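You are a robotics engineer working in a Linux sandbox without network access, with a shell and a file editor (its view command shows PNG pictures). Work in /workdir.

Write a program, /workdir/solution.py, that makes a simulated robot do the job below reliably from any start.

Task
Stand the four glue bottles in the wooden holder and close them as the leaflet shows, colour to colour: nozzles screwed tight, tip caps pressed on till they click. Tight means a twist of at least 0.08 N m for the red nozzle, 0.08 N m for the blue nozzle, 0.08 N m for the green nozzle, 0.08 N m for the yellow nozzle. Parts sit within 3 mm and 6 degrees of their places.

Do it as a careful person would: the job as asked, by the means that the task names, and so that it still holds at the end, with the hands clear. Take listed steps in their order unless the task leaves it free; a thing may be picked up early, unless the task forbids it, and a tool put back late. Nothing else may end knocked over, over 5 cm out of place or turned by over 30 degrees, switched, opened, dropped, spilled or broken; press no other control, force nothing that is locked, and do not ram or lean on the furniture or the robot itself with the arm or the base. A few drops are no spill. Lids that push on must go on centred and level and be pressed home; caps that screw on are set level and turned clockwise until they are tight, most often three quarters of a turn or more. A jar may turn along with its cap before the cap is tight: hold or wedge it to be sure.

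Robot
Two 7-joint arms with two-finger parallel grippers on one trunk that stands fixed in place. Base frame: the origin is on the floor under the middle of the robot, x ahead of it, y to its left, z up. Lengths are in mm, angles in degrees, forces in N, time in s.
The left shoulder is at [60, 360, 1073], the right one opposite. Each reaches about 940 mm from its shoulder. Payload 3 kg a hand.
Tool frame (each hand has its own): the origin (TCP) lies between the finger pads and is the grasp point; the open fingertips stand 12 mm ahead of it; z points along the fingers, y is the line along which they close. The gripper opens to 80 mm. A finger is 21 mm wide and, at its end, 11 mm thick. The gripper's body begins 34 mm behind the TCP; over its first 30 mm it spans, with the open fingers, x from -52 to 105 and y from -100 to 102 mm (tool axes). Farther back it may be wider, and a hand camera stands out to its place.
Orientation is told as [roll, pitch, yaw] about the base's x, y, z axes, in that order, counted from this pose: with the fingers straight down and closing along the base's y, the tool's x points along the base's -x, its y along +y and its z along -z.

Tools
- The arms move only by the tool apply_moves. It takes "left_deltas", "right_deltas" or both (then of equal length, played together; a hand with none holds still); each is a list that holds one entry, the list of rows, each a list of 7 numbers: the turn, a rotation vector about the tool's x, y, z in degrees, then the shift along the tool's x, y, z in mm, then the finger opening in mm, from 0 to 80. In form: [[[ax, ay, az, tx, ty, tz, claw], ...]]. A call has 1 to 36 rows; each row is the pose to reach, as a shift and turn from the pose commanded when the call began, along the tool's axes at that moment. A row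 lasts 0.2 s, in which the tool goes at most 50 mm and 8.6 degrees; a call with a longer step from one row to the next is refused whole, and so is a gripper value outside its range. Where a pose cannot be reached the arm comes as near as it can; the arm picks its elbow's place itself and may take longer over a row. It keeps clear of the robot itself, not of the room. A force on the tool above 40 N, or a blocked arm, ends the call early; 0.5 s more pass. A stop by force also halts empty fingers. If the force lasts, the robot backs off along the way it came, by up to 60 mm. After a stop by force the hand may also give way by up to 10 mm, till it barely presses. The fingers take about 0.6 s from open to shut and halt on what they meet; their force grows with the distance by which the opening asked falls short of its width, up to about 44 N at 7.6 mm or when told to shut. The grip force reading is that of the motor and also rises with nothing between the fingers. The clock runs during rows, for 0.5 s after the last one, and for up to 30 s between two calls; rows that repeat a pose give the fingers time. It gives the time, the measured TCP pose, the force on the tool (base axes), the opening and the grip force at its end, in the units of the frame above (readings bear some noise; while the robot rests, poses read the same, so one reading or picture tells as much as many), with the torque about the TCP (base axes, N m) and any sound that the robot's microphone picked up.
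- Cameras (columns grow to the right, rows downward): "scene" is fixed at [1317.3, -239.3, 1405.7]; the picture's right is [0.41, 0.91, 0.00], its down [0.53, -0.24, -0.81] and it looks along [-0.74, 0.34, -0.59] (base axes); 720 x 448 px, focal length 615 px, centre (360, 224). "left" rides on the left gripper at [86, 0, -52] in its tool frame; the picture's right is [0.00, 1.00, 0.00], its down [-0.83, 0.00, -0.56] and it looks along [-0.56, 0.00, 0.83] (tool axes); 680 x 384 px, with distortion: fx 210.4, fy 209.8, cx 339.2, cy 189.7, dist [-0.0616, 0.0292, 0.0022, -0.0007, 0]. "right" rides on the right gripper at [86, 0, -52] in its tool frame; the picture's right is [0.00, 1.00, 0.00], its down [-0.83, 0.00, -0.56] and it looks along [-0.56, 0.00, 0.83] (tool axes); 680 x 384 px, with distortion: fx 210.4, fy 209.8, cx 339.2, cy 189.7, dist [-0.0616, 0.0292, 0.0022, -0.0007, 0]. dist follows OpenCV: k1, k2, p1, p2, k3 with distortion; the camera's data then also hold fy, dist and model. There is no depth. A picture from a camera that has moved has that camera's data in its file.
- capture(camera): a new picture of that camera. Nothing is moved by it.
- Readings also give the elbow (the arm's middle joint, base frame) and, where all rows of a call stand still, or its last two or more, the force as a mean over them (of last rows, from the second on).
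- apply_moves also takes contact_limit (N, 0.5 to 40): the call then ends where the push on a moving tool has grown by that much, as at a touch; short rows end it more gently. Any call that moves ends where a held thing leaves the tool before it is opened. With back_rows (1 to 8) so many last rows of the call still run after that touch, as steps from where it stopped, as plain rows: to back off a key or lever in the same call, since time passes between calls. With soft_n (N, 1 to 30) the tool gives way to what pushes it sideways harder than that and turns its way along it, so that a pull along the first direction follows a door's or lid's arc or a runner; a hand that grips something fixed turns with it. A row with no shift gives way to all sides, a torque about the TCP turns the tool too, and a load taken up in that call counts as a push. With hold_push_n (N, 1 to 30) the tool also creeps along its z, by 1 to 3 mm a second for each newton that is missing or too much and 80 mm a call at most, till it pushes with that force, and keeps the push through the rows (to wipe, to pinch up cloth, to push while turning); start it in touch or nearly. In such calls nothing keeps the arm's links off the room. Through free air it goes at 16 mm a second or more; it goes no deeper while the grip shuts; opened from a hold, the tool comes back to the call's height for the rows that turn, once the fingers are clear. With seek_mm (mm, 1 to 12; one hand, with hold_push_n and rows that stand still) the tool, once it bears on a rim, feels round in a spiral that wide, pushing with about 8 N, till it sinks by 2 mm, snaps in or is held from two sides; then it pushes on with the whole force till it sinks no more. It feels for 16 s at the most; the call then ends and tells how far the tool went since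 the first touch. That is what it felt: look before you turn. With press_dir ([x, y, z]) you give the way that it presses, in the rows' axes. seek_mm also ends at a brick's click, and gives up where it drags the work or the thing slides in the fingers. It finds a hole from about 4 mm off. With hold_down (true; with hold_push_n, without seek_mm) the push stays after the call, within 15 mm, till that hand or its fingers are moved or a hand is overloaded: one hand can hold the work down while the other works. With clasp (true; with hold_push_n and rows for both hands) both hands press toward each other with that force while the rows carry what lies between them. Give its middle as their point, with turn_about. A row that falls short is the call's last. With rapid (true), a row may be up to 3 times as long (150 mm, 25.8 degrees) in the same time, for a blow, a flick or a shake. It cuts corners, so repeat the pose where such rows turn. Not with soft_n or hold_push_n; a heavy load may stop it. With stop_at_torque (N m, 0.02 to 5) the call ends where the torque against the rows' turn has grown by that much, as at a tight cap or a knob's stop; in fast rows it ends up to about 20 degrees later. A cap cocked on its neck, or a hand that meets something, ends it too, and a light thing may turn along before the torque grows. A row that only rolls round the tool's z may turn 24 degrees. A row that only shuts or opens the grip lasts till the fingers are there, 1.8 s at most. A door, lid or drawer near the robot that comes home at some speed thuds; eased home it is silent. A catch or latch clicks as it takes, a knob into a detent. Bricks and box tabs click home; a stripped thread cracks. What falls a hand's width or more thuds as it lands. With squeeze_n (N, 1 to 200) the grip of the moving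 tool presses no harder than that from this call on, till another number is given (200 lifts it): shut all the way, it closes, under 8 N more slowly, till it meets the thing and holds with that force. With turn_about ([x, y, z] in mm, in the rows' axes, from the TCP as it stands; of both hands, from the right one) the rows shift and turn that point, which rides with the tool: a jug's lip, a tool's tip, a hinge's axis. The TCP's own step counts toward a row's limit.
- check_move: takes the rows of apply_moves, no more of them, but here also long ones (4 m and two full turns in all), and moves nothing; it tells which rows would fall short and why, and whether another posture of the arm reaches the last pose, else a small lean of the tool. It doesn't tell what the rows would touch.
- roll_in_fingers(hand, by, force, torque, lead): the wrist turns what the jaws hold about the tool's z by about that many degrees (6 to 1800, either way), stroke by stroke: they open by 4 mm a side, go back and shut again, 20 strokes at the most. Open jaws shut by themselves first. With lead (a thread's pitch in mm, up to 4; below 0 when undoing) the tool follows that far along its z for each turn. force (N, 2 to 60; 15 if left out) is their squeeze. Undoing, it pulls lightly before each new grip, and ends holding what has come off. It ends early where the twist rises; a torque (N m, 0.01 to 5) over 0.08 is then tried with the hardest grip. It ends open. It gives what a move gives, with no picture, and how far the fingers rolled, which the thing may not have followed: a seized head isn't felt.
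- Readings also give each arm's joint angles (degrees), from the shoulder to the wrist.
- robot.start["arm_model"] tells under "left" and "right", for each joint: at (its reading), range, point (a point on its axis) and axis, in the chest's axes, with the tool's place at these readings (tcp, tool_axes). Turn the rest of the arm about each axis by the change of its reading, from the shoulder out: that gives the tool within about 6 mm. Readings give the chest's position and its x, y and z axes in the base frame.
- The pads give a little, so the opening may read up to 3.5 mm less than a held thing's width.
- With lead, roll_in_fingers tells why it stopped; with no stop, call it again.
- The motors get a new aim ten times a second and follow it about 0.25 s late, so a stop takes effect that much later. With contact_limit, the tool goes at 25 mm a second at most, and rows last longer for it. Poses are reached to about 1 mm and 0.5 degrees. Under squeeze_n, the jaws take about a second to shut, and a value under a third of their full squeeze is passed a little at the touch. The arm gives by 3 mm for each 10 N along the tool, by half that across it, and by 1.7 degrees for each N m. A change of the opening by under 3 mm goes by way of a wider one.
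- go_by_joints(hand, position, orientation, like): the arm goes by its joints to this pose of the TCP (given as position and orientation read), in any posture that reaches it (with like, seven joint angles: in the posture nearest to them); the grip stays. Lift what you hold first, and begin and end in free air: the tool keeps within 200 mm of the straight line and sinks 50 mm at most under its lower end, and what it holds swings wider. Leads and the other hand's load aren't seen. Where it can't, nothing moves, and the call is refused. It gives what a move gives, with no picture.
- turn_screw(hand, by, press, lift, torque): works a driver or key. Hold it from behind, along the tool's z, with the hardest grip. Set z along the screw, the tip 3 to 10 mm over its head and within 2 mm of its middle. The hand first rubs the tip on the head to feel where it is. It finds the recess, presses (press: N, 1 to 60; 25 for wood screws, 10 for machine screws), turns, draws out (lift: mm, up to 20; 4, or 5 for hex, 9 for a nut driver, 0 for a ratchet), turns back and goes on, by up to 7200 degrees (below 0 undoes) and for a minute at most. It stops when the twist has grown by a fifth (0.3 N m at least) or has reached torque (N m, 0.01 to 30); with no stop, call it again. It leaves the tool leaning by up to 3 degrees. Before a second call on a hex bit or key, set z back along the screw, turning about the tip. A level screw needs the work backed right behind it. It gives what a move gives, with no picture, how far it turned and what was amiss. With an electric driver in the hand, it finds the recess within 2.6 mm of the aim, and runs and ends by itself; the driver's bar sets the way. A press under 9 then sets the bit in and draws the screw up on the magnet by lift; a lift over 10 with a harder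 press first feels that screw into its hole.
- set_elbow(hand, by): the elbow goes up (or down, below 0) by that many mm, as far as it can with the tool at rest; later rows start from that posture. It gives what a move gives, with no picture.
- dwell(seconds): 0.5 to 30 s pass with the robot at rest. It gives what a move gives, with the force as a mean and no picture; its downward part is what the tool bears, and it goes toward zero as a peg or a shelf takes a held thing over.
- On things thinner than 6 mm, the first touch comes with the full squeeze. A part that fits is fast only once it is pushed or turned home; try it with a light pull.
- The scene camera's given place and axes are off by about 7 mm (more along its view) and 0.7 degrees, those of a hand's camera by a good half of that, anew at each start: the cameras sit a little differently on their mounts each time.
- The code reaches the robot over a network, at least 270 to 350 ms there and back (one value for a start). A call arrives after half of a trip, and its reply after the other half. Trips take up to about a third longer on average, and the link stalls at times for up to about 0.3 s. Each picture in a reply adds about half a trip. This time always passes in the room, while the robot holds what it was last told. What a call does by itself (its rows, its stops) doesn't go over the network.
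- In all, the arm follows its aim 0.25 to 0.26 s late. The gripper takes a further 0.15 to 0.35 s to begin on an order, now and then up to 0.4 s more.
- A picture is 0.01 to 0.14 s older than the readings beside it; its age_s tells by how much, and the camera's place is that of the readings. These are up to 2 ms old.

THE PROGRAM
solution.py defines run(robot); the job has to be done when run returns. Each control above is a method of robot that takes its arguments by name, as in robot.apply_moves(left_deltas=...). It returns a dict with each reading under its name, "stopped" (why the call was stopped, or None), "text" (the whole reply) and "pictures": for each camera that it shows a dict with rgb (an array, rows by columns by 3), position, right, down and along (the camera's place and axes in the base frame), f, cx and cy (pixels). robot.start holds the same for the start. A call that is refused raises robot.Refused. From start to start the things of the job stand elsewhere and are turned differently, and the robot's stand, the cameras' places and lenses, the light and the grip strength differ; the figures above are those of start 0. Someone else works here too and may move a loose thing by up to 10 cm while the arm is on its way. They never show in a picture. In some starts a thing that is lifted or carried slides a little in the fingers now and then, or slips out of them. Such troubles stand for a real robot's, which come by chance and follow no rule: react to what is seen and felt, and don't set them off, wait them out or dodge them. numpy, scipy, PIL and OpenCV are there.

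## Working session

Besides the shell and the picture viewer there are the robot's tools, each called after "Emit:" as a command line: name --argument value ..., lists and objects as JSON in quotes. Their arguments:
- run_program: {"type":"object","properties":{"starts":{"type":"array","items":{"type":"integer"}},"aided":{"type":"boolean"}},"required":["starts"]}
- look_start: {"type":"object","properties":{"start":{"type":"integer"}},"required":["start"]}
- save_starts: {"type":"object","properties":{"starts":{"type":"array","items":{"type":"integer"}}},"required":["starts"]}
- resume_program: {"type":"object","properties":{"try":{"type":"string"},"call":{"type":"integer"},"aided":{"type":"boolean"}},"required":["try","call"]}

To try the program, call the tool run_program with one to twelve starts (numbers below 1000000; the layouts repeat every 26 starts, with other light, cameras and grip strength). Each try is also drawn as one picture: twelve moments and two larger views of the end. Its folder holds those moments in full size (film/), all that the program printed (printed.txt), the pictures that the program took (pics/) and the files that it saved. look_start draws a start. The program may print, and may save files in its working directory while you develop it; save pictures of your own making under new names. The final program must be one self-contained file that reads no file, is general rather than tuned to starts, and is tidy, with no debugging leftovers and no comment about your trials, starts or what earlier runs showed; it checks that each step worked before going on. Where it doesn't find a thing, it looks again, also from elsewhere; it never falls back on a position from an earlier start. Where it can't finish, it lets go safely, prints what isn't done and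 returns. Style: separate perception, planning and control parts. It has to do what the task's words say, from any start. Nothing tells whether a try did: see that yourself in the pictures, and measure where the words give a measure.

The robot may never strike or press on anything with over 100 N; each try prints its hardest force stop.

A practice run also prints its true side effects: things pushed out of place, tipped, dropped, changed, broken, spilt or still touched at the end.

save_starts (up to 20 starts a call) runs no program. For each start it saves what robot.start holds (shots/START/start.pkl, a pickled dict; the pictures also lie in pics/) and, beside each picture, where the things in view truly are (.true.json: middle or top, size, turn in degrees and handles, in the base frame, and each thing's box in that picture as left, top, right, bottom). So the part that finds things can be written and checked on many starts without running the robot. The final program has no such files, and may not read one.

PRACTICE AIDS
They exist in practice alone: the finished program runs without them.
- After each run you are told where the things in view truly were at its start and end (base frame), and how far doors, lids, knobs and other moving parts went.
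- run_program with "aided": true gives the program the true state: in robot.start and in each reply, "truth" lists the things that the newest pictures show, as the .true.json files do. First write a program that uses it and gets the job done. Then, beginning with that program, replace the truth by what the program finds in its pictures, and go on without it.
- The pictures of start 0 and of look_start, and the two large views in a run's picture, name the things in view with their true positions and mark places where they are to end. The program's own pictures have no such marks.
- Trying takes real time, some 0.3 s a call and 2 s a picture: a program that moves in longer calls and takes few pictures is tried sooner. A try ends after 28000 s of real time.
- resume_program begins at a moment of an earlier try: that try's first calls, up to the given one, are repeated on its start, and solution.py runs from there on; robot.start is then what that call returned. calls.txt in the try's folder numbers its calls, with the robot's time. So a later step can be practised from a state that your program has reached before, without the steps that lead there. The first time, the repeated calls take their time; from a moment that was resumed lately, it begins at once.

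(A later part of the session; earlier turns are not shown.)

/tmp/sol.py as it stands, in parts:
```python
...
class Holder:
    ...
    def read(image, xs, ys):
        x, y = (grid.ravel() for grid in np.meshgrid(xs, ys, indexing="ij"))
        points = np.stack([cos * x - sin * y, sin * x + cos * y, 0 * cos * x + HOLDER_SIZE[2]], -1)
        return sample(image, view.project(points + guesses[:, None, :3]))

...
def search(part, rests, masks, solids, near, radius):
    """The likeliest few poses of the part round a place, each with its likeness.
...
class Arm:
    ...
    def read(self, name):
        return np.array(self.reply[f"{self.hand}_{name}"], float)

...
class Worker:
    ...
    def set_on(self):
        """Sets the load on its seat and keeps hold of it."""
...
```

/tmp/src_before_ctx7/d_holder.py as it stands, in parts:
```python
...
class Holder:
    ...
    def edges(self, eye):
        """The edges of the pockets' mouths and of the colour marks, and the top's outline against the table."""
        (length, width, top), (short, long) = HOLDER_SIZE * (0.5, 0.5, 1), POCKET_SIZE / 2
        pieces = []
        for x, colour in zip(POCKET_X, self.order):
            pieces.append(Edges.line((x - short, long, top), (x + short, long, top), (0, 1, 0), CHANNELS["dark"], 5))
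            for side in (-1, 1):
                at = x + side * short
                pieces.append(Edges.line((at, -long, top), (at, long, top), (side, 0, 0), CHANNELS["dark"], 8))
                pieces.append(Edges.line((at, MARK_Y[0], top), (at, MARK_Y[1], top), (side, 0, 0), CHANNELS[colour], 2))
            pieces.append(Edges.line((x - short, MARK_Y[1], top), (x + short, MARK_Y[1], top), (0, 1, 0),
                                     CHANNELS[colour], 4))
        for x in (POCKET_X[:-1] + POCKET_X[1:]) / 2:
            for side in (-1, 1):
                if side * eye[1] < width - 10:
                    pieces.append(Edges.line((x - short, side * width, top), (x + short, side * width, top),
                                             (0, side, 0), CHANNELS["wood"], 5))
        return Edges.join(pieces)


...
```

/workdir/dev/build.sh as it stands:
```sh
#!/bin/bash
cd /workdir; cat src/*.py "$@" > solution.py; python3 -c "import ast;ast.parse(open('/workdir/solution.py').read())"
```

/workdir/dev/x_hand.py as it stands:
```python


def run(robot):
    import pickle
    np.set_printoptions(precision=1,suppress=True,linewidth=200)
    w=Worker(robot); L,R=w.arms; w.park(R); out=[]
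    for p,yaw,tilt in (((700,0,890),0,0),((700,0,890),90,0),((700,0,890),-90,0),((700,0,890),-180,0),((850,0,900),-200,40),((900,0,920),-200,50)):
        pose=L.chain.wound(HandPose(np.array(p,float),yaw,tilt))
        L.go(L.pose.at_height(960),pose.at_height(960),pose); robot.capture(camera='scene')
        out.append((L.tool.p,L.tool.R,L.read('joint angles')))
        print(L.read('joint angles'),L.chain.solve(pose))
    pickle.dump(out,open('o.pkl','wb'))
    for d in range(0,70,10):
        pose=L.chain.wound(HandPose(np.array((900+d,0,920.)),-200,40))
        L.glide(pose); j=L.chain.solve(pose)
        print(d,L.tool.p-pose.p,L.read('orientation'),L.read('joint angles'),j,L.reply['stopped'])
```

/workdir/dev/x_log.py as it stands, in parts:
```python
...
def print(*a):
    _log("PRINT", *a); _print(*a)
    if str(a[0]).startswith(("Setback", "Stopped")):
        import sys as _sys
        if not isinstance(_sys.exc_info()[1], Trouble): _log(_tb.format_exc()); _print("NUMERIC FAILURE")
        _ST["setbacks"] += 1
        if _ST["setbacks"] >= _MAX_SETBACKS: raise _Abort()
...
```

Emit:
run_program --starts '[58,59,60,61,62,63,64,65,66,67]'

```text
start 58: the program ran to its end; ended at 860 s after 313 calls; force stops 0; side effects: none; picture: runs/032_start58/film.png
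truly, at the start (base frame, mm): red-labelled glue bottle middle [552.0, 209.0, 793.0], turned -28.0 degrees; blue-labelled glue bottle middle [361.0, 297.0, 793.0], turned 95.0 degrees; green-labelled glue bottle middle [646.0, 238.0, 793.0], turned 165.0 degrees; yellow-labelled glue bottle middle [542.0, 280.0, 793.0], turned -174.0 degrees; red nozzle middle [379.0, 219.0, 757.0], turned -30.0 degrees; red tip cap middle [452.0, -4.0, 752.0], turned -75.0 degrees; blue nozzle middle [445.0, -58.0, 757.0], turned 75.0 degrees; blue tip cap middle [485.0, 228.0, 752.0], turned -138.0 degrees; green nozzle middle [460.0, 282.0, 757.0], turned 51.0 degrees; green tip cap middle [309.0, 200.0, 752.0], turned 125.0 degrees; yellow nozzle middle [627.0, -49.0, 757.0], turned 34.0 degrees; yellow tip cap middle [426.0, 231.0, 752.0], turned -94.0 degrees; glue bottle leaflet middle [465.0, 454.0, 873.0], turned 0.0 degrees; white pouch bundle middle [735.0, -5.0, 748.0], turned 3.0 degrees; yellow pouch bundle middle [735.0, 130.0, 748.0], turned -4.0 degrees; pink pouch bundle middle [735.0, 265.0, 748.0], turned 2.0 degrees
truly, at the end (base frame, mm): red-labelled glue bottle middle [370.0, 110.0, 801.0], turned 90.0 degrees; blue-labelled glue bottle middle [433.0, 109.0, 801.0], turned 91.0 degrees; green-labelled glue bottle middle [497.0, 109.0, 801.0], turned 90.0 degrees; yellow-labelled glue bottle middle [561.0, 110.0, 801.0], turned -89.0 degrees; red nozzle middle [370.0, 110.0, 861.0], turned -31.0 degrees; red tip cap middle [370.0, 110.0, 871.0], turned -52.0 degrees; blue nozzle middle [433.0, 109.0, 861.0], turned 60.0 degrees; blue tip cap middle [433.0, 109.0, 871.0], turned -127.0 degrees; green nozzle middle [497.0, 109.0, 861.0], turned 6.0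 degrees; green tip cap middle [497.0, 109.0, 871.0], turned 115.0 degrees; yellow nozzle middle [561.0, 110.0, 861.0], turned 51.0 degrees; yellow tip cap middle [561.0, 110.0, 871.0], turned -125.0 degrees
All four bottles stand closed in the holder.

start 59: the program ran to its end; ended at 833 s after 295 calls; force stops 0; side effects: none; picture: runs/032_start59/film.png
truly, at the start (base frame, mm): red-labelled glue bottle middle [462.0, -67.0, 793.0], turned -167.0 degrees; blue-labelled glue bottle middle [383.0, 265.0, 793.0], turned 1.0 degrees; green-labelled glue bottle middle [631.0, 193.0, 793.0], turned 12.0 degrees; yellow-labelled glue bottle middle [384.0, -44.0, 793.0], turned -120.0 degrees; red nozzle middle [570.0, -84.0, 757.0], turned 33.0 degrees; red tip cap middle [442.0, -2.0, 752.0], turned 87.0 degrees; blue nozzle middle [584.0, 250.0, 757.0], turned 47.0 degrees; blue tip cap middle [461.0, -115.0, 752.0], turned 116.0 degrees; green nozzle middle [289.0, -68.0, 757.0], turned -30.0 degrees; green tip cap middle [272.0, -9.0, 752.0], turned 123.0 degrees; yellow nozzle middle [639.0, -91.0, 757.0], turned 63.0 degrees; yellow tip cap middle [666.0, 31.0, 752.0], turned -133.0 degrees; glue bottle leaflet middle [488.0, 413.0, 873.0], turned 1.0 degrees; white pouch bundle middle [735.0, -55.0, 748.0], turned 3.0 degrees; pink pouch bundle middle [735.0, 215.0, 748.0], turned 2.0 degrees; yellow pouch bundle middle [735.0, 80.0, 748.0], turned -4.0 degrees
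truly, at the end (base frame, mm): red-labelled glue bottle middle [369.0, 60.0, 801.0], turned 91.0 degrees; blue-labelled glue bottle middle [433.0, 61.0, 801.0], turned -89.0 degrees; green-labelled glue bottle middle [497.0, 60.0, 801.0], turned 91.0 degrees; yellow-labelled glue bottle middle [561.0, 59.0, 801.0], turned -89.0 degrees; red nozzle middle [369.0, 60.0, 861.0], turned 19.0 degrees; red tip cap middle [369.0, 60.0, 871.0], turned 88.0 degrees; blue nozzle middle [433.0, 61.0, 861.0], turned 110.0 degrees; blue tip cap middle [433.0, 61.0, 871.0], turned 116.0 degrees; green nozzle middle [497.0, 60.0, 861.0], turned -27.0 degrees; green tip cap middle [497.0, 60.0, 871.0], turned 123.0 degrees; yellow nozzle middle [561.0, 59.0, 861.0], turned 79.0 degrees; yellow tip cap middle [561.0, 59.0, 871.0], turned -131.0 degrees
All four bottles stand closed in the holder.

start 60: the program ran to its end; ended at 819 s after 293 calls; force stops 0; side effects: none; picture: runs/032_start60/film.png
truly, at the start (base frame, mm): red-labelled glue bottle middle [705.0, 28.0, 793.0], turned -70.0 degrees; blue-labelled glue bottle middle [423.0, 251.0, 793.0], turned 122.0 degrees; green-labelled glue bottle middle [669.0, 246.0, 793.0], turned -162.0 degrees; yellow-labelled glue bottle middle [687.0, 368.0, 793.0], turned 62.0 degrees; red nozzle middle [420.0, 365.0, 757.0], turned 59.0 degrees; red tip cap middle [628.0, 30.0, 752.0], turned -151.0 degrees; blue nozzle middle [793.0, 241.0, 757.0], turned -149.0 degrees; blue tip cap middle [788.0, 82.0, 752.0], turned 52.0 degrees; green nozzle middle [589.0, 360.0, 757.0], turned 55.0 degrees; green tip cap middle [483.0, 32.0, 752.0], turned 113.0 degrees; yellow nozzle middle [814.0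, 145.0, 757.0], turned -109.0 degrees; yellow tip cap middle [406.0, 149.0, 752.0], turned 18.0 degrees; glue bottle leaflet middle [637.0, 524.0, 873.0], turned -3.0 degrees
truly, at the end (base frame, mm): red-labelled glue bottle middle [519.0, 160.0, 801.0], turned -88.0 degrees; blue-labelled glue bottle middle [583.0, 159.0, 801.0], turned 89.0 degrees; green-labelled glue bottle middle [647.0, 160.0, 801.0], turned 91.0 degrees; yellow-labelled glue bottle middle [710.0, 159.0, 801.0], turned 90.0 degrees; red nozzle middle [519.0, 160.0, 861.0], turned 93.0 degrees; red tip cap middle [519.0, 160.0, 871.0], turned -170.0 degrees; blue nozzle middle [583.0, 159.0, 861.0], turned -146.0 degrees; blue tip cap middle [583.0, 159.0, 871.0], turned 66.0 degrees; green nozzle middle [647.0, 160.0, 861.0], turned 57.0 degrees; green tip cap middle [647.0, 160.0, 871.0], turned 99.0 degrees; yellow nozzle middle [710.0, 159.0, 861.0], turned -108.0 degrees; yellow tip cap middle [710.0, 159.0, 871.0], turned 26.0 degrees
All four bottles stand closed in the holder.

start 61: the program ran to its end; ended at 833 s after 309 calls; force stops 0; side effects: none; picture: runs/032_start61/film.png
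truly, at the start (base frame, mm): red-labelled glue bottle middle [656.0, 175.0, 793.0], turned 147.0 degrees; blue-labelled glue bottle middle [454.0, 228.0, 793.0], turned 69.0 degrees; green-labelled glue bottle middle [572.0, 157.0, 793.0], turned 125.0 degrees; yellow-labelled glue bottle middle [621.0, 260.0, 793.0], turned 177.0 degrees; red nozzle middle [439.0, -8.0, 757.0], turned -105.0 degrees; red tip cap middle [669.0, -40.0, 752.0], turned 177.0 degrees; blue nozzle middle [718.0, -71.0, 757.0], turned 139.0 degrees; blue tip cap middle [653.0, -89.0, 752.0], turned 106.0 degrees; green nozzle middle [812.0, -71.0, 757.0], turned 58.0 degrees; green tip cap middle [488.0, -94.0, 752.0], turned -133.0 degrees; yellow nozzle middle [539.0, 271.0, 757.0], turned -76.0 degrees; yellow tip cap middle [492.0, -13.0, 752.0], turned 94.0 degrees; glue bottle leaflet middle [611.0, 420.0, 873.0], turned 2.0 degrees
truly, at the end (base frame, mm): red-labelled glue bottle middle [519.0, 59.0, 801.0], turned 91.0 degrees; blue-labelled glue bottle middle [583.0, 60.0, 801.0], turned 90.0 degrees; green-labelled glue bottle middle [647.0, 59.0, 801.0], turned 90.0 degrees; yellow-labelled glue bottle middle [711.0, 60.0, 801.0], turned 91.0 degrees; red nozzle middle [519.0, 59.0, 861.0], turned -104.0 degrees; red tip cap middle [519.0, 59.0, 871.0], turned 177.0 degrees; blue nozzle middle [583.0, 60.0, 861.0], turned 169.0 degrees; blue tip cap middle [583.0, 60.0, 871.0], turned 110.0 degrees; green nozzle middle [647.0, 59.0, 861.0], turned 58.0 degrees; green tip cap middle [647.0, 59.0, 871.0], turned -130.0 degrees; yellow nozzle middle [711.0, 60.0, 861.0], turned -74.0 degrees; yellow tip cap middle [711.0, 60.0, 871.0], turned 95.0 degrees
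All four bottles stand closed in the holder.

start 62: the program ran to its end; ended at 936 s after 345 calls; force stops 0; side effects: none; picture: runs/032_start62/film.png
truly, at the start (base frame, mm): red-labelled glue bottle middle [720.0, -48.0, 793.0], turned -36.0 degrees; blue-labelled glue bottle middle [573.0, 133.0, 793.0], turned 116.0 degrees; green-labelled glue bottle middle [808.0, -94.0, 793.0], turned -113.0 degrees; yellow-labelled glue bottle middle [685.0, 78.0, 793.0], turned -48.0 degrees; red nozzle middle [361.0, -117.0, 757.0], turned 176.0 degrees; red tip cap middle [561.0, -214.0, 752.0], turned 24.0 degrees; blue nozzle middle [633.0, -267.0, 757.0], turned 64.0 degrees; blue tip cap middle [630.0, 30.0, 752.0], turned 132.0 degrees; green nozzle middle [489.0, 103.0, 757.0], turned 67.0 degrees; green tip cap middle [363.0, -47.0, 752.0], turned 70.0 degrees; yellow nozzle middle [483.0, -192.0, 757.0], turned -28.0 degrees; yellow tip cap middle [490.0, -135.0, 752.0], turned 15.0 degrees; white pouch bundle middle [693.0, -346.0, 748.0], turned -42.0 degrees; glue bottle leaflet middle [863.0, 150.0, 873.0], turned -48.0 degrees; yellow pouch bundle middle [788.0, -251.0, 748.0], turned -49.0 degrees
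truly, at the end (base frame, mm): red-labelled glue bottle middle [516.0, -6.0, 801.0], turned -135.0 degrees; blue-labelled glue bottle middle [561.0, -52.0, 801.0], turned 44.0 degrees; green-labelled glue bottle middle [607.0, -97.0, 801.0], turned -135.0 degrees; yellow-labelled glue bottle middle [651.0, -142.0, 801.0], turned -135.0 degrees; red nozzle middle [516.0, -6.0, 861.0], turned 160.0 degrees; red tip cap middle [516.0, -6.0, 871.0], turned 9.0 degrees; blue nozzle middle [561.0, -52.0, 861.0], turned 51.0 degrees; blue tip cap middle [561.0, -52.0, 871.0], turned 131.0 degrees; green nozzle middle [607.0, -97.0, 861.0], turned 52.0 degrees; green tip cap middle [607.0, -97.0, 871.0], turned 86.0 degrees; yellow nozzle middle [651.0, -142.0, 861.0], turned -42.0 degrees; yellow tip cap middle [651.0, -142.0, 871.0], turned 0.0 degrees
All four bottles stand closed in the holder.

start 63: the program ran to its end; ended at 824 s after 292 calls; force stops 0; side effects: none; picture: runs/032_start63/film.png
truly, at the start (base frame, mm): red-labelled glue bottle middle [803.0, 30.0, 793.0], turned -172.0 degrees; blue-labelled glue bottle middle [807.0, 156.0, 793.0], turned 103.0 degrees; green-labelled glue bottle middle [602.0, 187.0, 793.0], turned 170.0 degrees; yellow-labelled glue bottle middle [525.0, -32.0, 793.0], turned 6.0 degrees; red nozzle middle [689.0, -99.0, 757.0], turned 156.0 degrees; red tip cap middle [695.0, 161.0, 752.0], turned -9.0 degrees; blue nozzle middle [770.0, -90.0, 757.0], turned 39.0 degrees; blue tip cap middle [557.0, -104.0, 752.0], turned 67.0 degrees; green nozzle middle [445.0, -54.0, 757.0], turned -35.0 degrees; green tip cap middle [507.0, 134.0, 752.0], turned 103.0 degrees; yellow nozzle middle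 [417.0, 171.0, 757.0], turned -51.0 degrees; yellow tip cap middle [465.0, -131.0, 752.0], turned 103.0 degrees; glue bottle leaflet middle [621.0, 343.0, 873.0], turned -6.0 degrees; pink pouch bundle middle [885.0, 215.0, 748.0], turned 2.0 degrees
truly, at the end (base frame, mm): red-labelled glue bottle middle [519.0, 60.0, 801.0], turned 90.0 degrees; blue-labelled glue bottle middle [583.0, 60.0, 801.0], turned 90.0 degrees; green-labelled glue bottle middle [647.0, 60.0, 801.0], turned -89.0 degrees; yellow-labelled glue bottle middle [711.0, 61.0, 801.0], turned 89.0 degrees; red nozzle middle [519.0, 60.0, 861.0], turned 157.0 degrees; red tip cap middle [519.0, 60.0, 871.0], turned -10.0 degrees; blue nozzle middle [583.0, 60.0, 861.0], turned 39.0 degrees; blue tip cap middle [583.0, 60.0, 871.0], turned 68.0 degrees; green nozzle middle [647.0, 60.0, 861.0], turned -49.0 degrees; green tip cap middle [647.0, 60.0, 871.0], turned 106.0 degrees; yellow nozzle middle [711.0, 61.0, 861.0], turned -48.0 degrees; yellow tip cap middle [711.0, 61.0, 871.0], turned 104.0 degrees
All four bottles stand closed in the holder.

start 64: the program ran to its end; ended at 843 s after 297 calls; force stops 0; side effects: none; picture: runs/032_start64/film.png
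truly, at the start (base frame, mm): red-labelled glue bottle middle [845.0, 259.0, 793.0], turned 49.0 degrees; blue-labelled glue bottle middle [505.0, 196.0, 793.0], turned 33.0 degrees; green-labelled glue bottle middle [686.0, 263.0, 793.0], turned -37.0 degrees; yellow-labelled glue bottle middle [829.0, 177.0, 793.0], turned 100.0 degrees; red nozzle middle [833.0, -37.0, 757.0], turned -10.0 degrees; red tip cap middle [723.0, 150.0, 752.0], turned 102.0 degrees; blue nozzle middle [561.0, -125.0, 757.0], turned 122.0 degrees; blue tip cap middle [618.0, -115.0, 752.0], turned 141.0 degrees; green nozzle middle [536.0, -70.0, 757.0], turned -23.0 degrees; green tip cap middle [681.0, -116.0, 752.0], turned 92.0 degrees; yellow nozzle middle [616.0, 264.0, 757.0], turned 39.0 degrees; yellow tip cap middle [742.0, -107.0, 752.0], turned 25.0 degrees; glue bottle leaflet middle [740.0, 417.0, 873.0], turned 0.0 degrees
truly, at the end (base frame, mm): red-labelled glue bottle middle [569.0, 60.0, 801.0], turned 92.0 degrees; blue-labelled glue bottle middle [633.0, 60.0, 801.0], turned 89.0 degrees; green-labelled glue bottle middle [697.0, 60.0, 801.0], turned -88.0 degrees; yellow-labelled glue bottle middle [760.0, 59.0, 801.0], turned 90.0 degrees; red nozzle middle [569.0, 60.0, 861.0], turned 21.0 degrees; red tip cap middle [569.0, 60.0, 871.0], turned 111.0 degrees; blue nozzle middle [633.0, 60.0, 861.0], turned 137.0 degrees; blue tip cap middle [633.0, 60.0, 871.0], turned 140.0 degrees; green nozzle middle [697.0, 60.0, 861.0], turned -22.0 degrees; green tip cap middle [697.0, 60.0, 871.0], turned 93.0 degrees; yellow nozzle middle [760.0, 59.0, 861.0], turned 25.0 degrees; yellow tip cap middle [760.0, 59.0, 871.0], turned 55.0 degrees
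All four bottles stand closed in the holder.

start 65: the program ran to its end; ended at 819 s after 299 calls; force stops 0; side effects: none; picture: runs/032_start65/film.png
truly, at the start (base frame, mm): red-labelled glue bottle middle [580.0, 180.0, 793.0], turned 116.0 degrees; blue-labelled glue bottle middle [471.0, 222.0, 793.0], turned 162.0 degrees; green-labelled glue bottle middle [767.0, -45.0, 793.0], turned -75.0 degrees; yellow-labelled glue bottle middle [571.0, -83.0, 793.0], turned 22.0 degrees; red nozzle middle [508.0, -11.0, 757.0], turned -35.0 degrees; red tip cap middle [684.0, 153.0, 752.0], turned 41.0 degrees; blue nozzle middle [642.0, 209.0, 757.0], turned 38.0 degrees; blue tip cap middle [753.0, 106.0, 752.0], turned 47.0 degrees; green nozzle middle [669.0, -81.0, 757.0], turned -44.0 degrees; green tip cap middle [407.0, -64.0, 752.0], turned -82.0 degrees; yellow nozzle middle [469.0, 148.0, 757.0], turned 159.0 degrees; yellow tip cap middle [381.0, -19.0, 752.0], turned 152.0 degrees; glue bottle leaflet middle [563.0, 416.0, 873.0], turned 3.0 degrees; white pouch bundle middle [835.0, -55.0, 748.0], turned 3.0 degrees
truly, at the end (base frame, mm): red-labelled glue bottle middle [469.0, 61.0, 801.0], turned 91.0 degrees; blue-labelled glue bottle middle [533.0, 59.0, 801.0], turned 91.0 degrees; green-labelled glue bottle middle [597.0, 59.0, 801.0], turned -89.0 degrees; yellow-labelled glue bottle middle [661.0, 61.0, 801.0], turned 91.0 degrees; red nozzle middle [469.0, 61.0, 861.0], turned -4.0 degrees; red tip cap middle [469.0, 61.0, 871.0], turned 29.0 degrees; blue nozzle middle [533.0, 59.0, 861.0], turned 11.0 degrees; blue tip cap middle [533.0, 59.0, 871.0], turned 70.0 degrees; green nozzle middle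 [597.0, 59.0, 861.0], turned -41.0 degrees; green tip cap middle [597.0, 59.0, 871.0], turned -81.0 degrees; yellow nozzle middle [661.0, 61.0, 861.0], turned 145.0 degrees; yellow tip cap middle [661.0, 61.0, 871.0], turned 155.0 degrees
All four bottles stand closed in the holder.

start 66: the program ran to its end; ended at 809 s after 301 calls; force stops 0; side effects: none; picture: runs/032_start66/film.png
truly, at the start (base frame, mm): red-labelled glue bottle middle [578.0, 240.0, 793.0], turned 28.0 degrees; blue-labelled glue bottle middle [486.0, 194.0, 793.0], turned 54.0 degrees; green-labelled glue bottle middle [746.0, 191.0, 793.0], turned -136.0 degrees; yellow-labelled glue bottle middle [650.0, -75.0, 793.0], turned -80.0 degrees; red nozzle middle [435.0, 131.0, 757.0], turned 178.0 degrees; red tip cap middle [770.0, -62.0, 752.0], turned 32.0 degrees; blue nozzle middle [538.0, -112.0, 757.0], turned -138.0 degrees; blue tip cap middle [809.0, -88.0, 752.0], turned -83.0 degrees; green nozzle middle [715.0, -90.0, 757.0], turned 7.0 degrees; green tip cap middle [464.0, -18.0, 752.0], turned -110.0 degrees; yellow nozzle middle [619.0, 169.0, 757.0], turned 79.0 degrees; yellow tip cap middle [528.0, -38.0, 752.0], turned 39.0 degrees; glue bottle leaflet middle [615.0, 404.0, 873.0], turned 0.0 degrees; white pouch bundle middle [885.0, -55.0, 748.0], turned 3.0 degrees
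truly, at the end (base frame, mm): red-labelled glue bottle middle [519.0, 61.0, 801.0], turned -90.0 degrees; blue-labelled glue bottle middle [583.0, 60.0, 801.0], turned 92.0 degrees; green-labelled glue bottle middle [647.0, 60.0, 801.0], turned -91.0 degrees; yellow-labelled glue bottle middle [711.0, 60.0, 801.0], turned -90.0 degrees; red nozzle middle [519.0, 61.0, 861.0], turned 179.0 degrees; red tip cap middle [519.0, 61.0, 871.0], turned 36.0 degrees; blue nozzle middle [583.0, 60.0, 861.0], turned -122.0 degrees; blue tip cap middle [583.0, 60.0, 871.0], turned -81.0 degrees; green nozzle middle [647.0, 60.0, 861.0], turned 17.0 degrees; green tip cap middle [647.0, 60.0, 871.0], turned -111.0 degrees; yellow nozzle middle [711.0, 60.0, 861.0], turned 49.0 degrees; yellow tip cap middle [711.0, 60.0, 871.0], turned -1.0 degrees
All four bottles stand closed in the holder.

start 67: the program ran to its end; ended at 835 s after 303 calls; force stops 0; side effects: none; picture: runs/032_start67/film.png
truly, at the start (base frame, mm): red-labelled glue bottle middle [480.0, 363.0, 793.0], turned 131.0 degrees; blue-labelled glue bottle middle [419.0, 280.0, 793.0], turned 163.0 degrees; green-labelled glue bottle middle [533.0, 271.0, 793.0], turned -177.0 degrees; yellow-labelled glue bottle middle [361.0, -7.0, 793.0], turned -61.0 degrees; red nozzle middle [718.0, 342.0, 757.0], turned 46.0 degrees; red tip cap middle [714.0, 80.0, 752.0], turned 133.0 degrees; blue nozzle middle [581.0, 35.0, 757.0], turned -160.0 degrees; blue tip cap middle [360.0, 63.0, 752.0], turned 75.0 degrees; green nozzle middle [506.0, 31.0, 757.0], turned 108.0 degrees; green tip cap middle [650.0, 293.0, 752.0], turned -1.0 degrees; yellow nozzle middle [341.0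, 270.0, 757.0], turned 66.0 degrees; yellow tip cap middle [338.0, 110.0, 752.0], turned -132.0 degrees; glue bottle leaflet middle [508.0, 519.0, 873.0], turned 3.0 degrees; white pouch bundle middle [785.0, 45.0, 748.0], turned 3.0 degrees; yellow pouch bundle middle [785.0, 180.0, 748.0], turned -4.0 degrees; pink pouch bundle middle [785.0, 315.0, 748.0], turned 2.0 degrees
truly, at the end (base frame, mm): red-labelled glue bottle middle [419.0, 159.0, 801.0], turned 91.0 degrees; blue-labelled glue bottle middle [484.0, 160.0, 801.0], turned 90.0 degrees; green-labelled glue bottle middle [547.0, 160.0, 801.0], turned -89.0 degrees; yellow-labelled glue bottle middle [612.0, 160.0, 801.0], turned -89.0 degrees; red nozzle middle [419.0, 159.0, 861.0], turned 17.0 degrees; red tip cap middle [419.0, 159.0, 871.0], turned 118.0 degrees; blue nozzle middle [484.0, 160.0, 861.0], turned -159.0 degrees; blue tip cap middle [484.0, 160.0, 871.0], turned 62.0 degrees; green nozzle middle [547.0, 160.0, 861.0], turned 110.0 degrees; green tip cap middle [547.0, 160.0, 871.0], turned 1.0 degrees; yellow nozzle middle [612.0, 160.0, 861.0], turned 68.0 degrees; yellow tip cap middle [612.0, 160.0, 871.0], turned -132.0 degrees
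All four bottles stand closed in the holder.
```

```bash
cd /workdir; sed -i 's/(length, width, top), (short, long) = HOLDER_SIZE \* (0.5, 0.5, 1), POCKET_SIZE \/ 2/(_, width, top), (short, long) = HOLDER_SIZE * (0.5, 0.5, 1), POCKET_SIZE \/ 2/' src/d_holder.py; dev/build.sh; grep -h "roll text" runs/032_start58/log.txt | cut -c1-400; for s in $(seq 58 67); do f=runs/032_start$s/log.txt; echo "$s snaps $(grep -c '!!.* snap' $f) rolls $(grep 'roll text' $f | grep -o "rolled[a-z_]*': [0-9.]*" | cut -d' ' -f2 | tr '\n' ' ') refused $(grep -c REFUSED $f) pressabove $(grep -c '> press_from' $f) finds $(grep -c ' find ' $f) thud $(grep -c thud $f) crack $(grep -c crack $f) other $(grep '!!' $f | grep -v 'snap\|REFUSED\|twist' | wc -l)"; done; cat dev/stat2.py | head -30
```

```text
#131    roll text: {'stopped': 'the twist at the wrist rose to the torque asked for', 'time_s': 345.7, 'fingers rolled': 730.0, 'strokes': 7}
#159    roll text: {'stopped': 'the twist at the wrist rose to the torque asked for', 'time_s': 445.2, 'fingers rolled': 672.0, 'strokes': 6}
#191    roll text: {'stopped': 'the twist at the wrist rose to the torque asked for', 'time_s': 556.8, 'fingers rolled': 714.0, 'strokes': 7}
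#224    roll text: {'stopped': 'the twist at the wrist rose to the torque asked for', 'time_s': 668.4, 'fingers rolled': 721.0, 'strokes': 7}
58 snaps 4 rolls 730.0 672.0 714.0 721.0  refused 0 pressabove 0 finds 13 thud 0 crack 0 other 0
59 snaps 4 rolls 731.0 730.0 731.0 724.0  refused 0 pressabove 0 finds 12 thud 0 crack 0 other 0
60 snaps 4 rolls 721.0 731.0 731.0 721.0  refused 0 pressabove 0 finds 12 thud 0 crack 0 other 0
61 snaps 4 rolls 731.0 721.0 736.0 711.0  refused 0 pressabove 0 finds 12 thud 0 crack 0 other 0
62 snaps 4 rolls 731.0 672.0 731.0 711.0  refused 0 pressabove 1 finds 13 thud 0 crack 0 other 0
63 snaps 4 rolls 731.0 721.0 711.0 711.0  refused 0 pressabove 0 finds 12 thud 0 crack 0 other 0
64 snaps 4 rolls 721.0 711.0 711.0 736.0  refused 0 pressabove 0 finds 12 thud 0 crack 0 other 0
65 snaps 4 rolls 731.0 730.0 731.0 721.0  refused 0 pressabove 0 finds 12 thud 0 crack 0 other 0
66 snaps 4 rolls 732.0 721.0 711.0 711.0  refused 0 pressabove 0 finds 12 thud 0 crack 0 other 0
67 snaps 4 rolls 721.0 721.0 711.0 711.0  refused 0 pressabove 0 finds 12 thud 0 crack 0 other 0
import json,pickle,numpy as np
for s in range(26):
    T={}
    for c in ['scene','left','right']:
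        for t in json.load(open(f'shots/{s}/pics/000_{c}.true.json'))['things']: T[t['name']]=t
    d=pickle.load(open(f'shots/{s}/start.pkl','rb'))
    o=[]
    for n,t in T.items():
        if any(k in n for k in ['nozzle','tip cap','labelled']):
            p=np.array(t['centre'][:2]); r=min(np.linalg.norm(p-[60,360]),np.linalg.norm(p-[60,-360]))
            if r>780: o.append('%s %.0f'%(n.split()[-1],r))
    P=d['pictures']
    print(s,o,P['scene']['position'],P['scene']['f'],P['scene']['rgb'].shape,P['left']['f'],P['left']['rgb'].shape,P['left'].get('dist'),P['left'].get('model'),P['right']['f'])
    if s==2: print([ (n,t['centre'],t['size'],t['yaw']) for n,t in T.items()])
```

View /workdir/runs/032_start62/film.png

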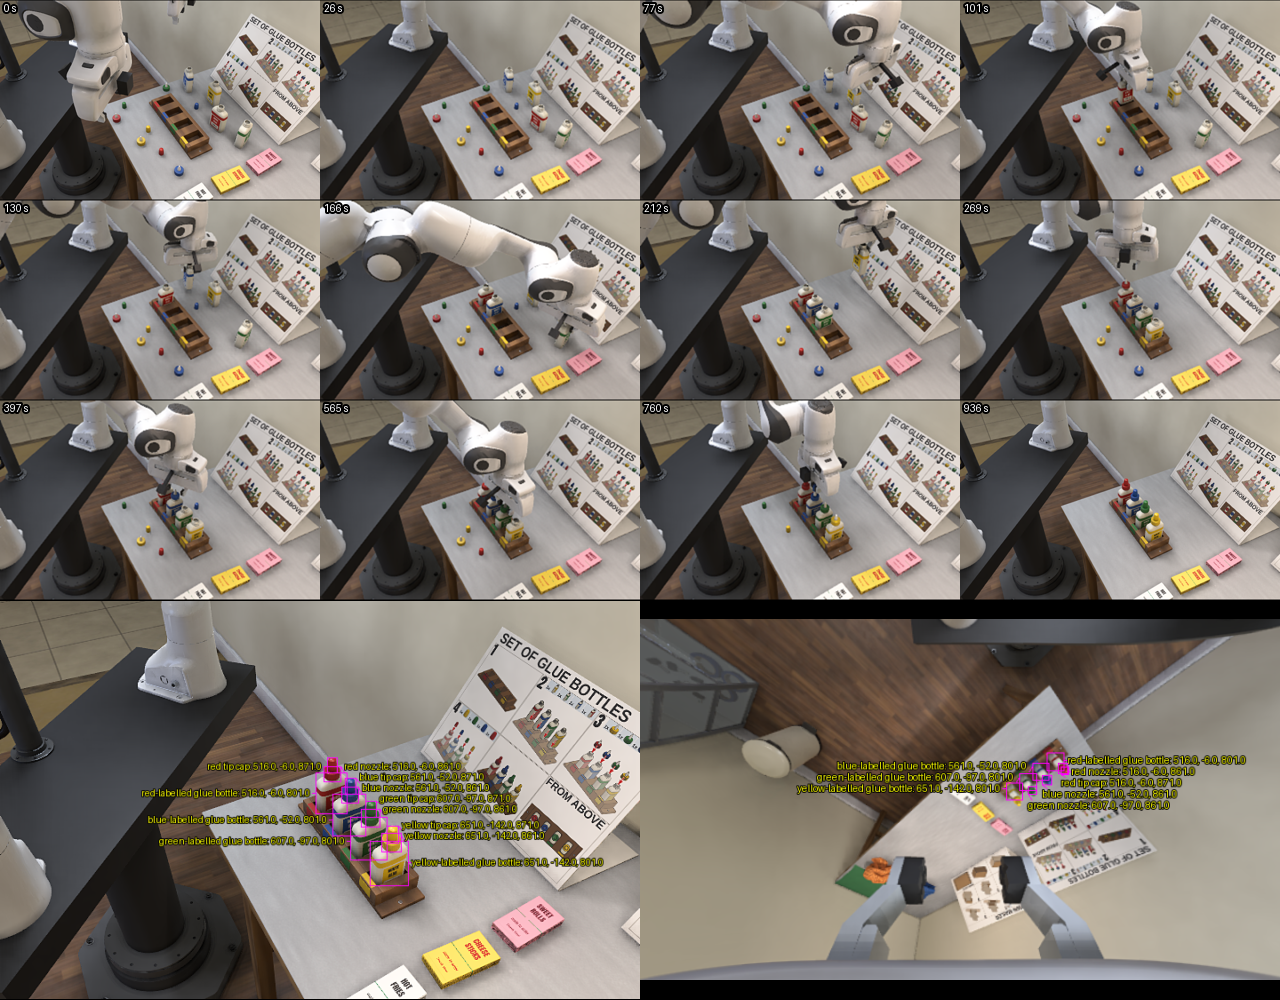

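```bash
cd /workdir; for s in 58 62; do echo == $s; awk '/> assemble blue nozzle/{f=1} /> assemble green nozzle/{f=0} f' runs/032_start$s/log.txt | cut -c1-210; done; grep -h "roll text" runs/0[12]*/log.txt runs/03*/log.txt | grep -o "rolled': [0-9.]*, 'strokes': [0-9]*" | sort | uniq -c | sort -k3 -n
```

```text
== 58
#134 > assemble blue nozzle t=349.3
#138    look right [443.8 -58.9 802.8] q [ 44.  22.  -5. 134.   2.  32.  -8.]
#138    refit blue nozzle F[444.8 -58.7 740.8]y4l0.0 4.0 -> fit F[444.7 -57.6 740.8]y4l0.0 a0.93 n73  
#138 > grip right blue nozzle GH[444.7 -58.2 757.3]y45t7.5w29 t=358.0
#139    settle H[444.7 -58.2 794.3]y45t7.5 1.20 -> None | [443.9 -58.9 794.3] F[ 1.   0.4 -0.1] op44.0 gf0.1   
#140    lower 757.3 3.0 5.0 -> False | [445.1 -58.1 757.6] F[ 0.7 -0.2  0.4] op44.0 gf0.0   
#141    jaws 0.00 -> None | [445.  -58.1 757.7] F[ 0.  -0.8  0.1] op28.0 gf22.1   
#142    took blue nozzle M 0.8 right GH[444.8 -58.7 757.3]y45t7.5w29 seat F[433.4 109.7 850.8]y87l0.0
#142 > set_on t=367.0
#146    look right [432.9 110.  887.8] q [ 50.  26.   1. 110.   3.  51.  22.]
#146    in_hand blue nozzle F[-1.9 -0.  16.7]y-139l172.4 -> F[-1.8  0.5 16.1]y-139l172.4 world F[432.4 110.2 871.6]y-14l0.3  
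#146    refit blue bottle F[433.4 109.7 748.8]y87l0.0 1.20 0.00 -> fit F[432.1 110.7 748.8]y89l0.0 a0.70 n132  
#146    measure_seat blue nozzle -> F[432.1 110.7 850.8]y89l0.0  
#148    settle H[432.6 110.4 875. ]y389t7.6 0.50 -> None | [432.5 110.  874.2] F[0.1 0.5 0.4] op28.0 gf22.1   
#149    lower 860.0 1.5 5.0 -> True | [432.4 110.9 867.6] F[ 0.7 -0.4 -0.6] op28.0 gf22.7  stopped in row 8  
#150    jaws 44.0 -> None | [432.4 110.9 867.6] F[-0.1 -0.2 -0.6] op43.9 gf0.0   
#151 > screw_tight blue nozzle t=383.8
#155    look right [430.9 110.7 912.5] q [ 48.  20.   4. 116.  -2.  44. -44.]
#155    refit blue bottle F[432.1 110.7 748.8]y89l0.0 1.20 0.00 -> fit F[432.  110.1 748.8]y89l0.0 a0.83 n46  
#155    refit blue nozzle F[432.  110.1 850.8]y89l0.0 0.50 3.0 -> fit F[431.6 110.3 850.5]y89l0.0 a0.92 n74  
#155    is_seated blue nozzle -> True  
#157    settle H[431.6 110.3 887. ]y97t0.0 0.60 -> None | [432.  110.  887.9] F[-0.6 -0.2  1.3] op43.9 gf0.0   
#158    lower 867.0 3.0 5.0 -> False | [431.1 110.3 867.4] F[-0.2 -0.1 -0.7] op43.9 gf0.1   
#159    roll text: {'stopped': 'the twist at the wrist rose to the torque asked for', 'time_s': 445.2, 'fingers rolled': 672.0, 'strokes': 6}
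#159    roll 1100.0 -> the twist at the wrist rose to the torque asked for | [431.4 109.8 862.4] F[ 0.3 -0.4  0.1] op43.4 gf0.1  the twist at the wrist rose to the torque asked for 
#160    jaws 44.0 -> None | [431.4 109.8 862.4] F[ 0.1 -0.5 -0.2] op43.4 gf0.0   
#162    look right [430.7 109.6 907.5] q [ 72.  22. -21. 116.  11.  43.  72.]
#162    refit blue bottle F[432.  110.1 748.8]y89l0.0 1.20 0.00 -> fit F[432.6 109.4 748.8]y90l0.0 a0.92 n85  
#162    refit blue nozzle F[432.6 109.4 850.5]y90l0.0 0.50 3.0 -> fit F[432.6 109.7 845.1]y90l0.0 a0.92 n71  
#162    is_seated blue nozzle -> True  
== 62
#131 > assemble blue nozzle t=340.2
#136    look right [ 630.5 -266.7  802.8] q [ 10.  30.  -1. 120.   1.  29.  69.]
#136    refit blue nozzle F[ 633.1 -267.7  739.8]y-1l0.0 4.0 -> fit F[ 633.1 -267.7  739.8]y-1l0.0 a0.00 n72  
#136    refit blue nozzle F[ 559.1 -280.8  739.8]y0l0.0 4.0 0.00 0.00 -> fit F[ 559.5 -278.8  739.8]y0l0.0 a0.88 n77  
#136    best_pose blue nozzle [ 633.1 -267.7  739.8] 130.0 False -> (1.10,F[ 559.5 -278.8  739.8]y0l0.0)  
#136    find blue nozzle [ 633.1 -267.7  739.8] 130.0 -> True  
#140    look right [ 559.7 -278.8  801.9] q [  9.  24.   0. 130.  -5.  33. -16.]
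#140    refit blue nozzle F[ 559.5 -278.8  739.8]y0l0.0 4.0 -> fit F[ 560.7 -277.3  739.8]y0l0.0 a0.95 n73  
#140 > grip right blue nozzle GH[ 560.1 -278.1  756.3]y30t7.5w29 t=361.0
#141    settle H[ 560.1 -278.1  793.3]y30t7.5 1.20 -> None | [ 560.5 -277.6  793.8] F[0.  0.6 0.4] op44.2 gf0.1   
#142    lower 756.3 3.0 5.0 -> False | [ 560.  -277.6  755.8] F[ 0.5 -0.3  0.3] op44.2 gf0.0   
#143    jaws 0.00 -> None | [ 559.9 -277.7  755.8] F[ 0.   0.1 -0.2] op27.9 gf33.1   
#144    took blue nozzle M 0.8 right GH[ 559.5 -278.8  756.3]y30t7.5w29 seat F[561.6 -51.4 849.8]y45l0.0
#144 > set_on t=370.2
#148    look right [562.1 -51.4 885.7] q [ 29.  24.   2. 113.   2.  50.  15.]
#148    in_hand blue nozzle F[-1.9 -0.  15.8]y-150l172.6 -> F[-1.8 -0.1 14.8]y-150l172.6 world F[562.  -51.5 870.8]y-14l0.2  
#148    refit blue bottle F[561.6 -51.4 747.8]y45l0.0 1.20 0.00 -> fit F[561.9 -51.2 747.8]y47l0.0 a0.54 n104  
#148    measure_seat blue nozzle -> F[561.9 -51.2 849.8]y47l0.0  
#151    settle H[562.1 -51.1 872.7]y377t7.4 0.50 -> None | [562.  -51.1 873.3] F[-1.1 -0.1  1. ] op27.9 gf32.1   
#152    lower 857.7 1.5 5.0 -> True | [561.4 -52.1 865.6] F[ 0.3  0.8 -0.2] op27.9 gf33.0  stopped in row 6  
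#153    jaws 44.0 -> None | [562.3 -51.8 865.5] F[0.3 0.1 1.2] op44.1 gf0.0   
#154 > screw_tight blue nozzle t=387.1
#158    look right [562.1 -52.8 911.6] q [ 31.  19.   1. 118.  -0.  43. -45.]
#158    refit blue bottle F[561.9 -51.2 747.8]y47l0.0 1.20 0.00 -> fit F[561.5 -52.  747.8]y44l0.0 a0.78 n65  
#158    refit blue nozzle F[561.5 -52.  849.8]y44l0.0 0.50 3.0 -> fit F[561.7 -51.7 850.3]y44l0.0 a0.86 n70  
#158    is_seated blue nozzle -> True  
#160    settle H[561.7 -51.7 886.8]y77t0.0 0.60 -> None | [561.3 -51.8 885.7] F[-0.2 -0.5  0.6] op44.1 gf0.0   
#161    lower 866.8 3.0 5.0 -> False | [561.4 -51.3 866.5] F[-0.2 -0.5  0.6] op44.1 gf0.0   
#162    roll text: {'stopped': 'the twist at the wrist rose to the torque asked for', 'time_s': 451.2, 'fingers rolled': 672.0, 'strokes': 6}
#162    roll 1100.0 -> the twist at the wrist rose to the torque asked for | [561.  -51.9 861.5] F[-0.2 -0.1 -0.3] op44.1 gf0.1  the twist at the wrist rose to the torque asked for 
#163    jaws 44.0 -> None | [561.  -51.9 861.5] F[-0.1 -0.6  0. ] op44.1 gf0.1   
#165    look right [560.7 -52.7 906.9] q [ 53.  21. -22. 118.  11.  43.  74.]
#165    refit blue bottle F[561.5 -52.  747.8]y44l0.0 1.20 0.00 -> fit F[560.6 -51.8 747.8]y44l0.0 a0.72 n92  
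#165    refit blue nozzle F[560.6 -51.8 850.3]y44l0.0 0.50 3.0 -> fit F[560.8 -52.  844.6]y44l0.0 a0.93 n73  
#165    is_seated blue nozzle -> True  
     13 rolled': 672.0, 'strokes': 6
     10 rolled': 673.0, 'strokes': 6
      1 rolled': 689.0, 'strokes': 6
      1 rolled': 699.0, 'strokes': 6
      1 rolled': 704.0, 'strokes': 7
      1 rolled': 705.0, 'strokes': 7
     41 rolled': 711.0, 'strokes': 7
      4 rolled': 712.0, 'strokes': 7
      6 rolled': 714.0, 'strokes': 7
      5 rolled': 715.0, 'strokes': 7
      2 rolled': 720.0, 'strokes': 7
     51 rolled': 721.0, 'strokes': 7
      4 rolled': 722.0, 'strokes': 7
      2 rolled': 724.0, 'strokes': 7
      5 rolled': 725.0, 'strokes': 7
      7 rolled': 726.0, 'strokes': 7
      4 rolled': 730.0, 'strokes': 7
     52 rolled': 731.0, 'strokes': 7
      3 rolled': 732.0, 'strokes': 7
      1 rolled': 735.0, 'strokes': 7
     10 rolled': 736.0, 'strokes': 7
      2 rolled': 742.0, 'strokes': 7
```

```bash
cd /workdir; cat > dev/s3.py <<'E'
import re
Y={58:((-30,75,51,34),(-31,60,6,51)),59:((33,47,-30,63),(19,110,-27,79)),60:((59,-149,55,-109),(93,-146,57,-108)),61:((-105,139,58,-76),(-104,169,58,-74)),62:((176,64,67,-28),(160,51,52,-42)),63:((156,39,-35,-51),(157,39,-49,-48)),64:((-10,122,-23,39),(21,137,-22,25)),65:((-35,38,-44,159),(-4,11,-41,145)),66:((178,-138,7,79),(179,-122,17,49)),67:((46,-160,108,66),(17,-159,110,68))}
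BY={58:(90,91,90,-89),59:(91,-89,91,-89),60:(-88,89,91,90),61:(91,90,90,91),62:(-135,44,-135,-135),63:(90,90,-89,89),64:(92,89,-88,90),65:(91,91,-89,91),66:(-90,92,-91,-90),67:(91,90,-89,-89)}
for s,(a,b) in Y.items():
    t=open(f'/workdir/runs/032_start{s}/log.txt').read(); o=[]
    for k,c in enumerate(('red','blue','green','yellow')):
        m=re.search(rf"> grip \w+ {c} nozzle GH\[[^\]]*\]y(-?\d+)(?:(?!> grip).)*?> set_on.*?settle H\[[^\]]*\]y(-?\d+).*?rolled': (\d+)",t,re.S)
        g,p,r=map(int,m.groups()); d=(a[k]+p-g-b[k]+180)%360-180
        o.append(f'{r}:{720+d}')
    print(s,*o)
E
python3 dev/s3.py; ls runs | head -30; grep -n "moment\|torque" dev/x_probe*.py dev/m*.py dev/x_hand.py | head -20
```

```text
58 730:721 672:719 714:719 721:719
59 731:719 730:717 731:716 724:718
60 721:716 731:717 731:718 721:719
61 731:719 721:720 736:721 711:719
62 731:720 672:720 731:720 711:719
63 731:720 721:718 711:718 711:718
64 721:718 711:720 711:718 736:720
65 731:719 730:717 731:718 721:721
66 732:719 721:719 711:725 711:721
67 721:720 721:720 711:719 711:719
004_start0
005_start0
006_start0
007_start0
008_start0
009_start0
010_start0
011_start0
011_start4
011_start6
012_start0
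013_start5
014_start5
015_start1
015_start13
015_start5
015_start8
016_start14
016_start15
016_start16
016_start17
016_start18
016_start19
016_start20
016_start21
016_start22
016_start23
016_start24
016_start5
017_start14
```

```bash
cd /workdir; grep -l "torque\|twist" runs/00*/printed.txt runs/01[0-4]*/printed.txt 2>/dev/null; for f in $(grep -l "torque\|twist" runs/00*/printed.txt runs/01[0-2]*/printed.txt 2>/dev/null); do echo == $f; cut -c1-260 $f | tail -32; done | head -120
```

```text
runs/006_start0/printed.txt
== runs/006_start0/printed.txt
{'stopped': 'the twist at the wrist rose to the torque asked for', 'fingers rolled': 319.0, 'strokes': 4}
[('blue-label', [633.0, 60.0, 801.0], -89.0, 0, [748.0, 854.0]), ('blue nozzl', [633.0, 60.0, 861.0], 127.0, 0, [844.0, 878.0]), ('blue tip c', [877.0, 101.0, 752.0], 20.0, 0, [740.0, 765.0])]
roll t 139.9 p [633.4, 60.6, 855.9] o [-0.3, 0.0, -132.3] F [-0.3, -0.7, 0.9] M [-0.01, 0.01, 0.0] open 44.1 gf 0.1 stop the twist at the wrist rose to the torque asked for
{'stopped': 'the twist at the wrist rose to the torque asked for', 'fingers rolled': 2.0, 'strokes': 2}
[('blue-label', [633.0, 60.0, 801.0], -89.0, 0, [748.0, 854.0]), ('blue nozzl', [633.0, 60.0, 861.0], 127.0, 0, [844.0, 878.0]), ('blue tip c', [877.0, 101.0, 752.0], 20.0, 0, [740.0, 765.0])]
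roll t 153.6 p [634.1, 60.5, 855.8] o [-0.1, 0.1, -139.9] F [0.8, 0.2, 0.3] M [0.05, -0.01, 0.0] open 43.4 gf 0.1 stop the twist at the wrist rose to the torque asked for
{'stopped': 'the twist at the wrist rose to the torque asked for', 'fingers rolled': 2.0, 'strokes': 2}
[('blue-label', [633.0, 60.0, 801.0], -90.0, 0, [748.0, 854.0]), ('blue nozzl', [633.0, 60.0, 861.0], 126.0, 0, [844.0, 878.0]), ('blue tip c', [877.0, 101.0, 752.0], 20.0, 0, [740.0, 765.0])]
pre t 165.2 p [535.0, -71.2, 755.5] o [-0.1, 0.1, 0.2] F [0.3, 0.0, 0.0] M [-0.01, -0.02, -0.01] open 35.1 gf 0.1 stop None
grip t 167.9 p [534.7, -71.1, 755.2] o [0.0, 0.1, 0.2] F [-0.4, 0.4, -0.1] M [0.01, 0.0, -0.03] open 15.9 gf 26.1 stop None
lift t 170.7 p [533.3, -73.5, 920.1] o [-0.2, 0.0, 0.2] F [-0.7, 0.2, -0.8] M [-0.02, -0.03, -0.02] open 15.8 gf 25.8 stop None
on t 180.2 p [633.9, 60.4, 874.0] o [-0.1, 0.4, 0.0] F [-0.1, -0.6, -0.2] M [-0.02, 0.0, -0.02] open 15.8 gf 25.9 stop stopped in row 17 (left hand): the force on the tool changed by as much as was asked; the commanded pose now lies on the row's line, as far a
{'stopped': "stopped in row 17 (left hand): the force on the tool changed by as much as was asked; the commanded pose now lies on the row's line, as far along as the tool got", "left joints allow a turn about the tool's z of": [270.0, -120.0], 'stopped in row 
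[('blue-label', [634.0, 60.0, 801.0], -90.0, 1, [748.0, 854.0]), ('blue nozzl', [634.0, 60.0, 861.0], 126.0, 1, [844.0, 878.0]), ('blue tip c', [877.0, 101.0, 752.0], 20.0, 0, [740.0, 765.0]), ('yellow tip', [635.0, 60.0, 871.0], -59.0, 1, [859.0, 884.0])]
press t 182.3 p [634.0, 60.3, 873.9] o [-0.1, 0.4, 0.0] F [0.5, 0.4, 2.2] M [-0.03, -0.01, -0.02] open 15.8 gf 25.8 stop None
{'stopped': None, "left joints allow a turn about the tool's z of": [270.0, -120.0]}
[('blue nozzl', [634.0, 60.0, 861.0], 126.0, 1, [844.0, 878.0]), ('yellow tip', [635.0, 60.0, 871.0], -59.0, 1, [859.0, 884.0])]
press t 184.4 p [634.1, 60.3, 873.9] o [-0.1, 0.3, 0.0] F [-0.1, -0.1, 4.9] M [0.0, -0.02, -0.01] open 15.8 gf 26.0 stop None
{'stopped': None, "left joints allow a turn about the tool's z of": [270.0, -120.0]}
[('blue nozzl', [634.0, 60.0, 861.0], 126.0, 1, [844.0, 878.0]), ('yellow tip', [635.0, 60.0, 871.0], -59.0, 1, [859.0, 884.0])]
press t 186.5 p [634.7, 60.3, 873.8] o [-0.1, 0.3, 0.1] F [-1.4, 0.2, 7.7] M [0.01, 0.01, 0.01] open 15.8 gf 25.6 stop None
{'stopped': None, "left joints allow a turn about the tool's z of": [270.0, -120.0]}
[('blue nozzl', [635.0, 60.0, 861.0], 126.0, 1, [843.0, 878.0]), ('yellow tip', [635.0, 60.0, 871.0], -60.0, 1, [859.0, 884.0])]
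press t 188.6 p [634.7, 60.4, 873.7] o [-0.1, 0.0, 0.1] F [-0.2, 0.1, 9.0] M [0.01, 0.0, 0.03] open 16.0 gf 25.4 stop None
{'stopped': None, "left joints allow a turn about the tool's z of": [270.0, -120.0]}
[('blue nozzl', [635.0, 60.0, 861.0], 126.0, 1, [844.0, 878.0]), ('yellow tip', [635.0, 60.0, 871.0], -60.0, 1, [859.0, 884.0])]
press t 190.6 p [635.6, 60.0, 873.5] o [-0.1, 0.0, 0.2] F [-2.3, 1.6, 12.8] M [0.03, 0.0, 0.06] open 16.0 gf 25.8 stop None
{'stopped': None, "left joints allow a turn about the tool's z of": [270.0, -120.0]}
[('blue nozzl', [635.0, 60.0, 861.0], 126.0, 1, [843.0, 878.0]), ('yellow tip', [636.0, 60.0, 871.0], -61.0, 1, [859.0, 884.0])]
press t 192.8 p [636.0, 59.7, 873.1] o [-0.2, -0.1, 0.0] F [-2.0, 1.8, 14.1] M [0.03, 0.0, -0.05] open 15.8 gf 26.1 stop None
{'stopped': None, "left joints allow a turn about the tool's z of": [270.0, -120.0]}
[('blue nozzl', [635.0, 60.0, 861.0], 126.0, 1, [843.0, 878.0]), ('yellow tip', [636.0, 60.0, 871.0], -78.0, 1, [859.0, 884.0])]
```

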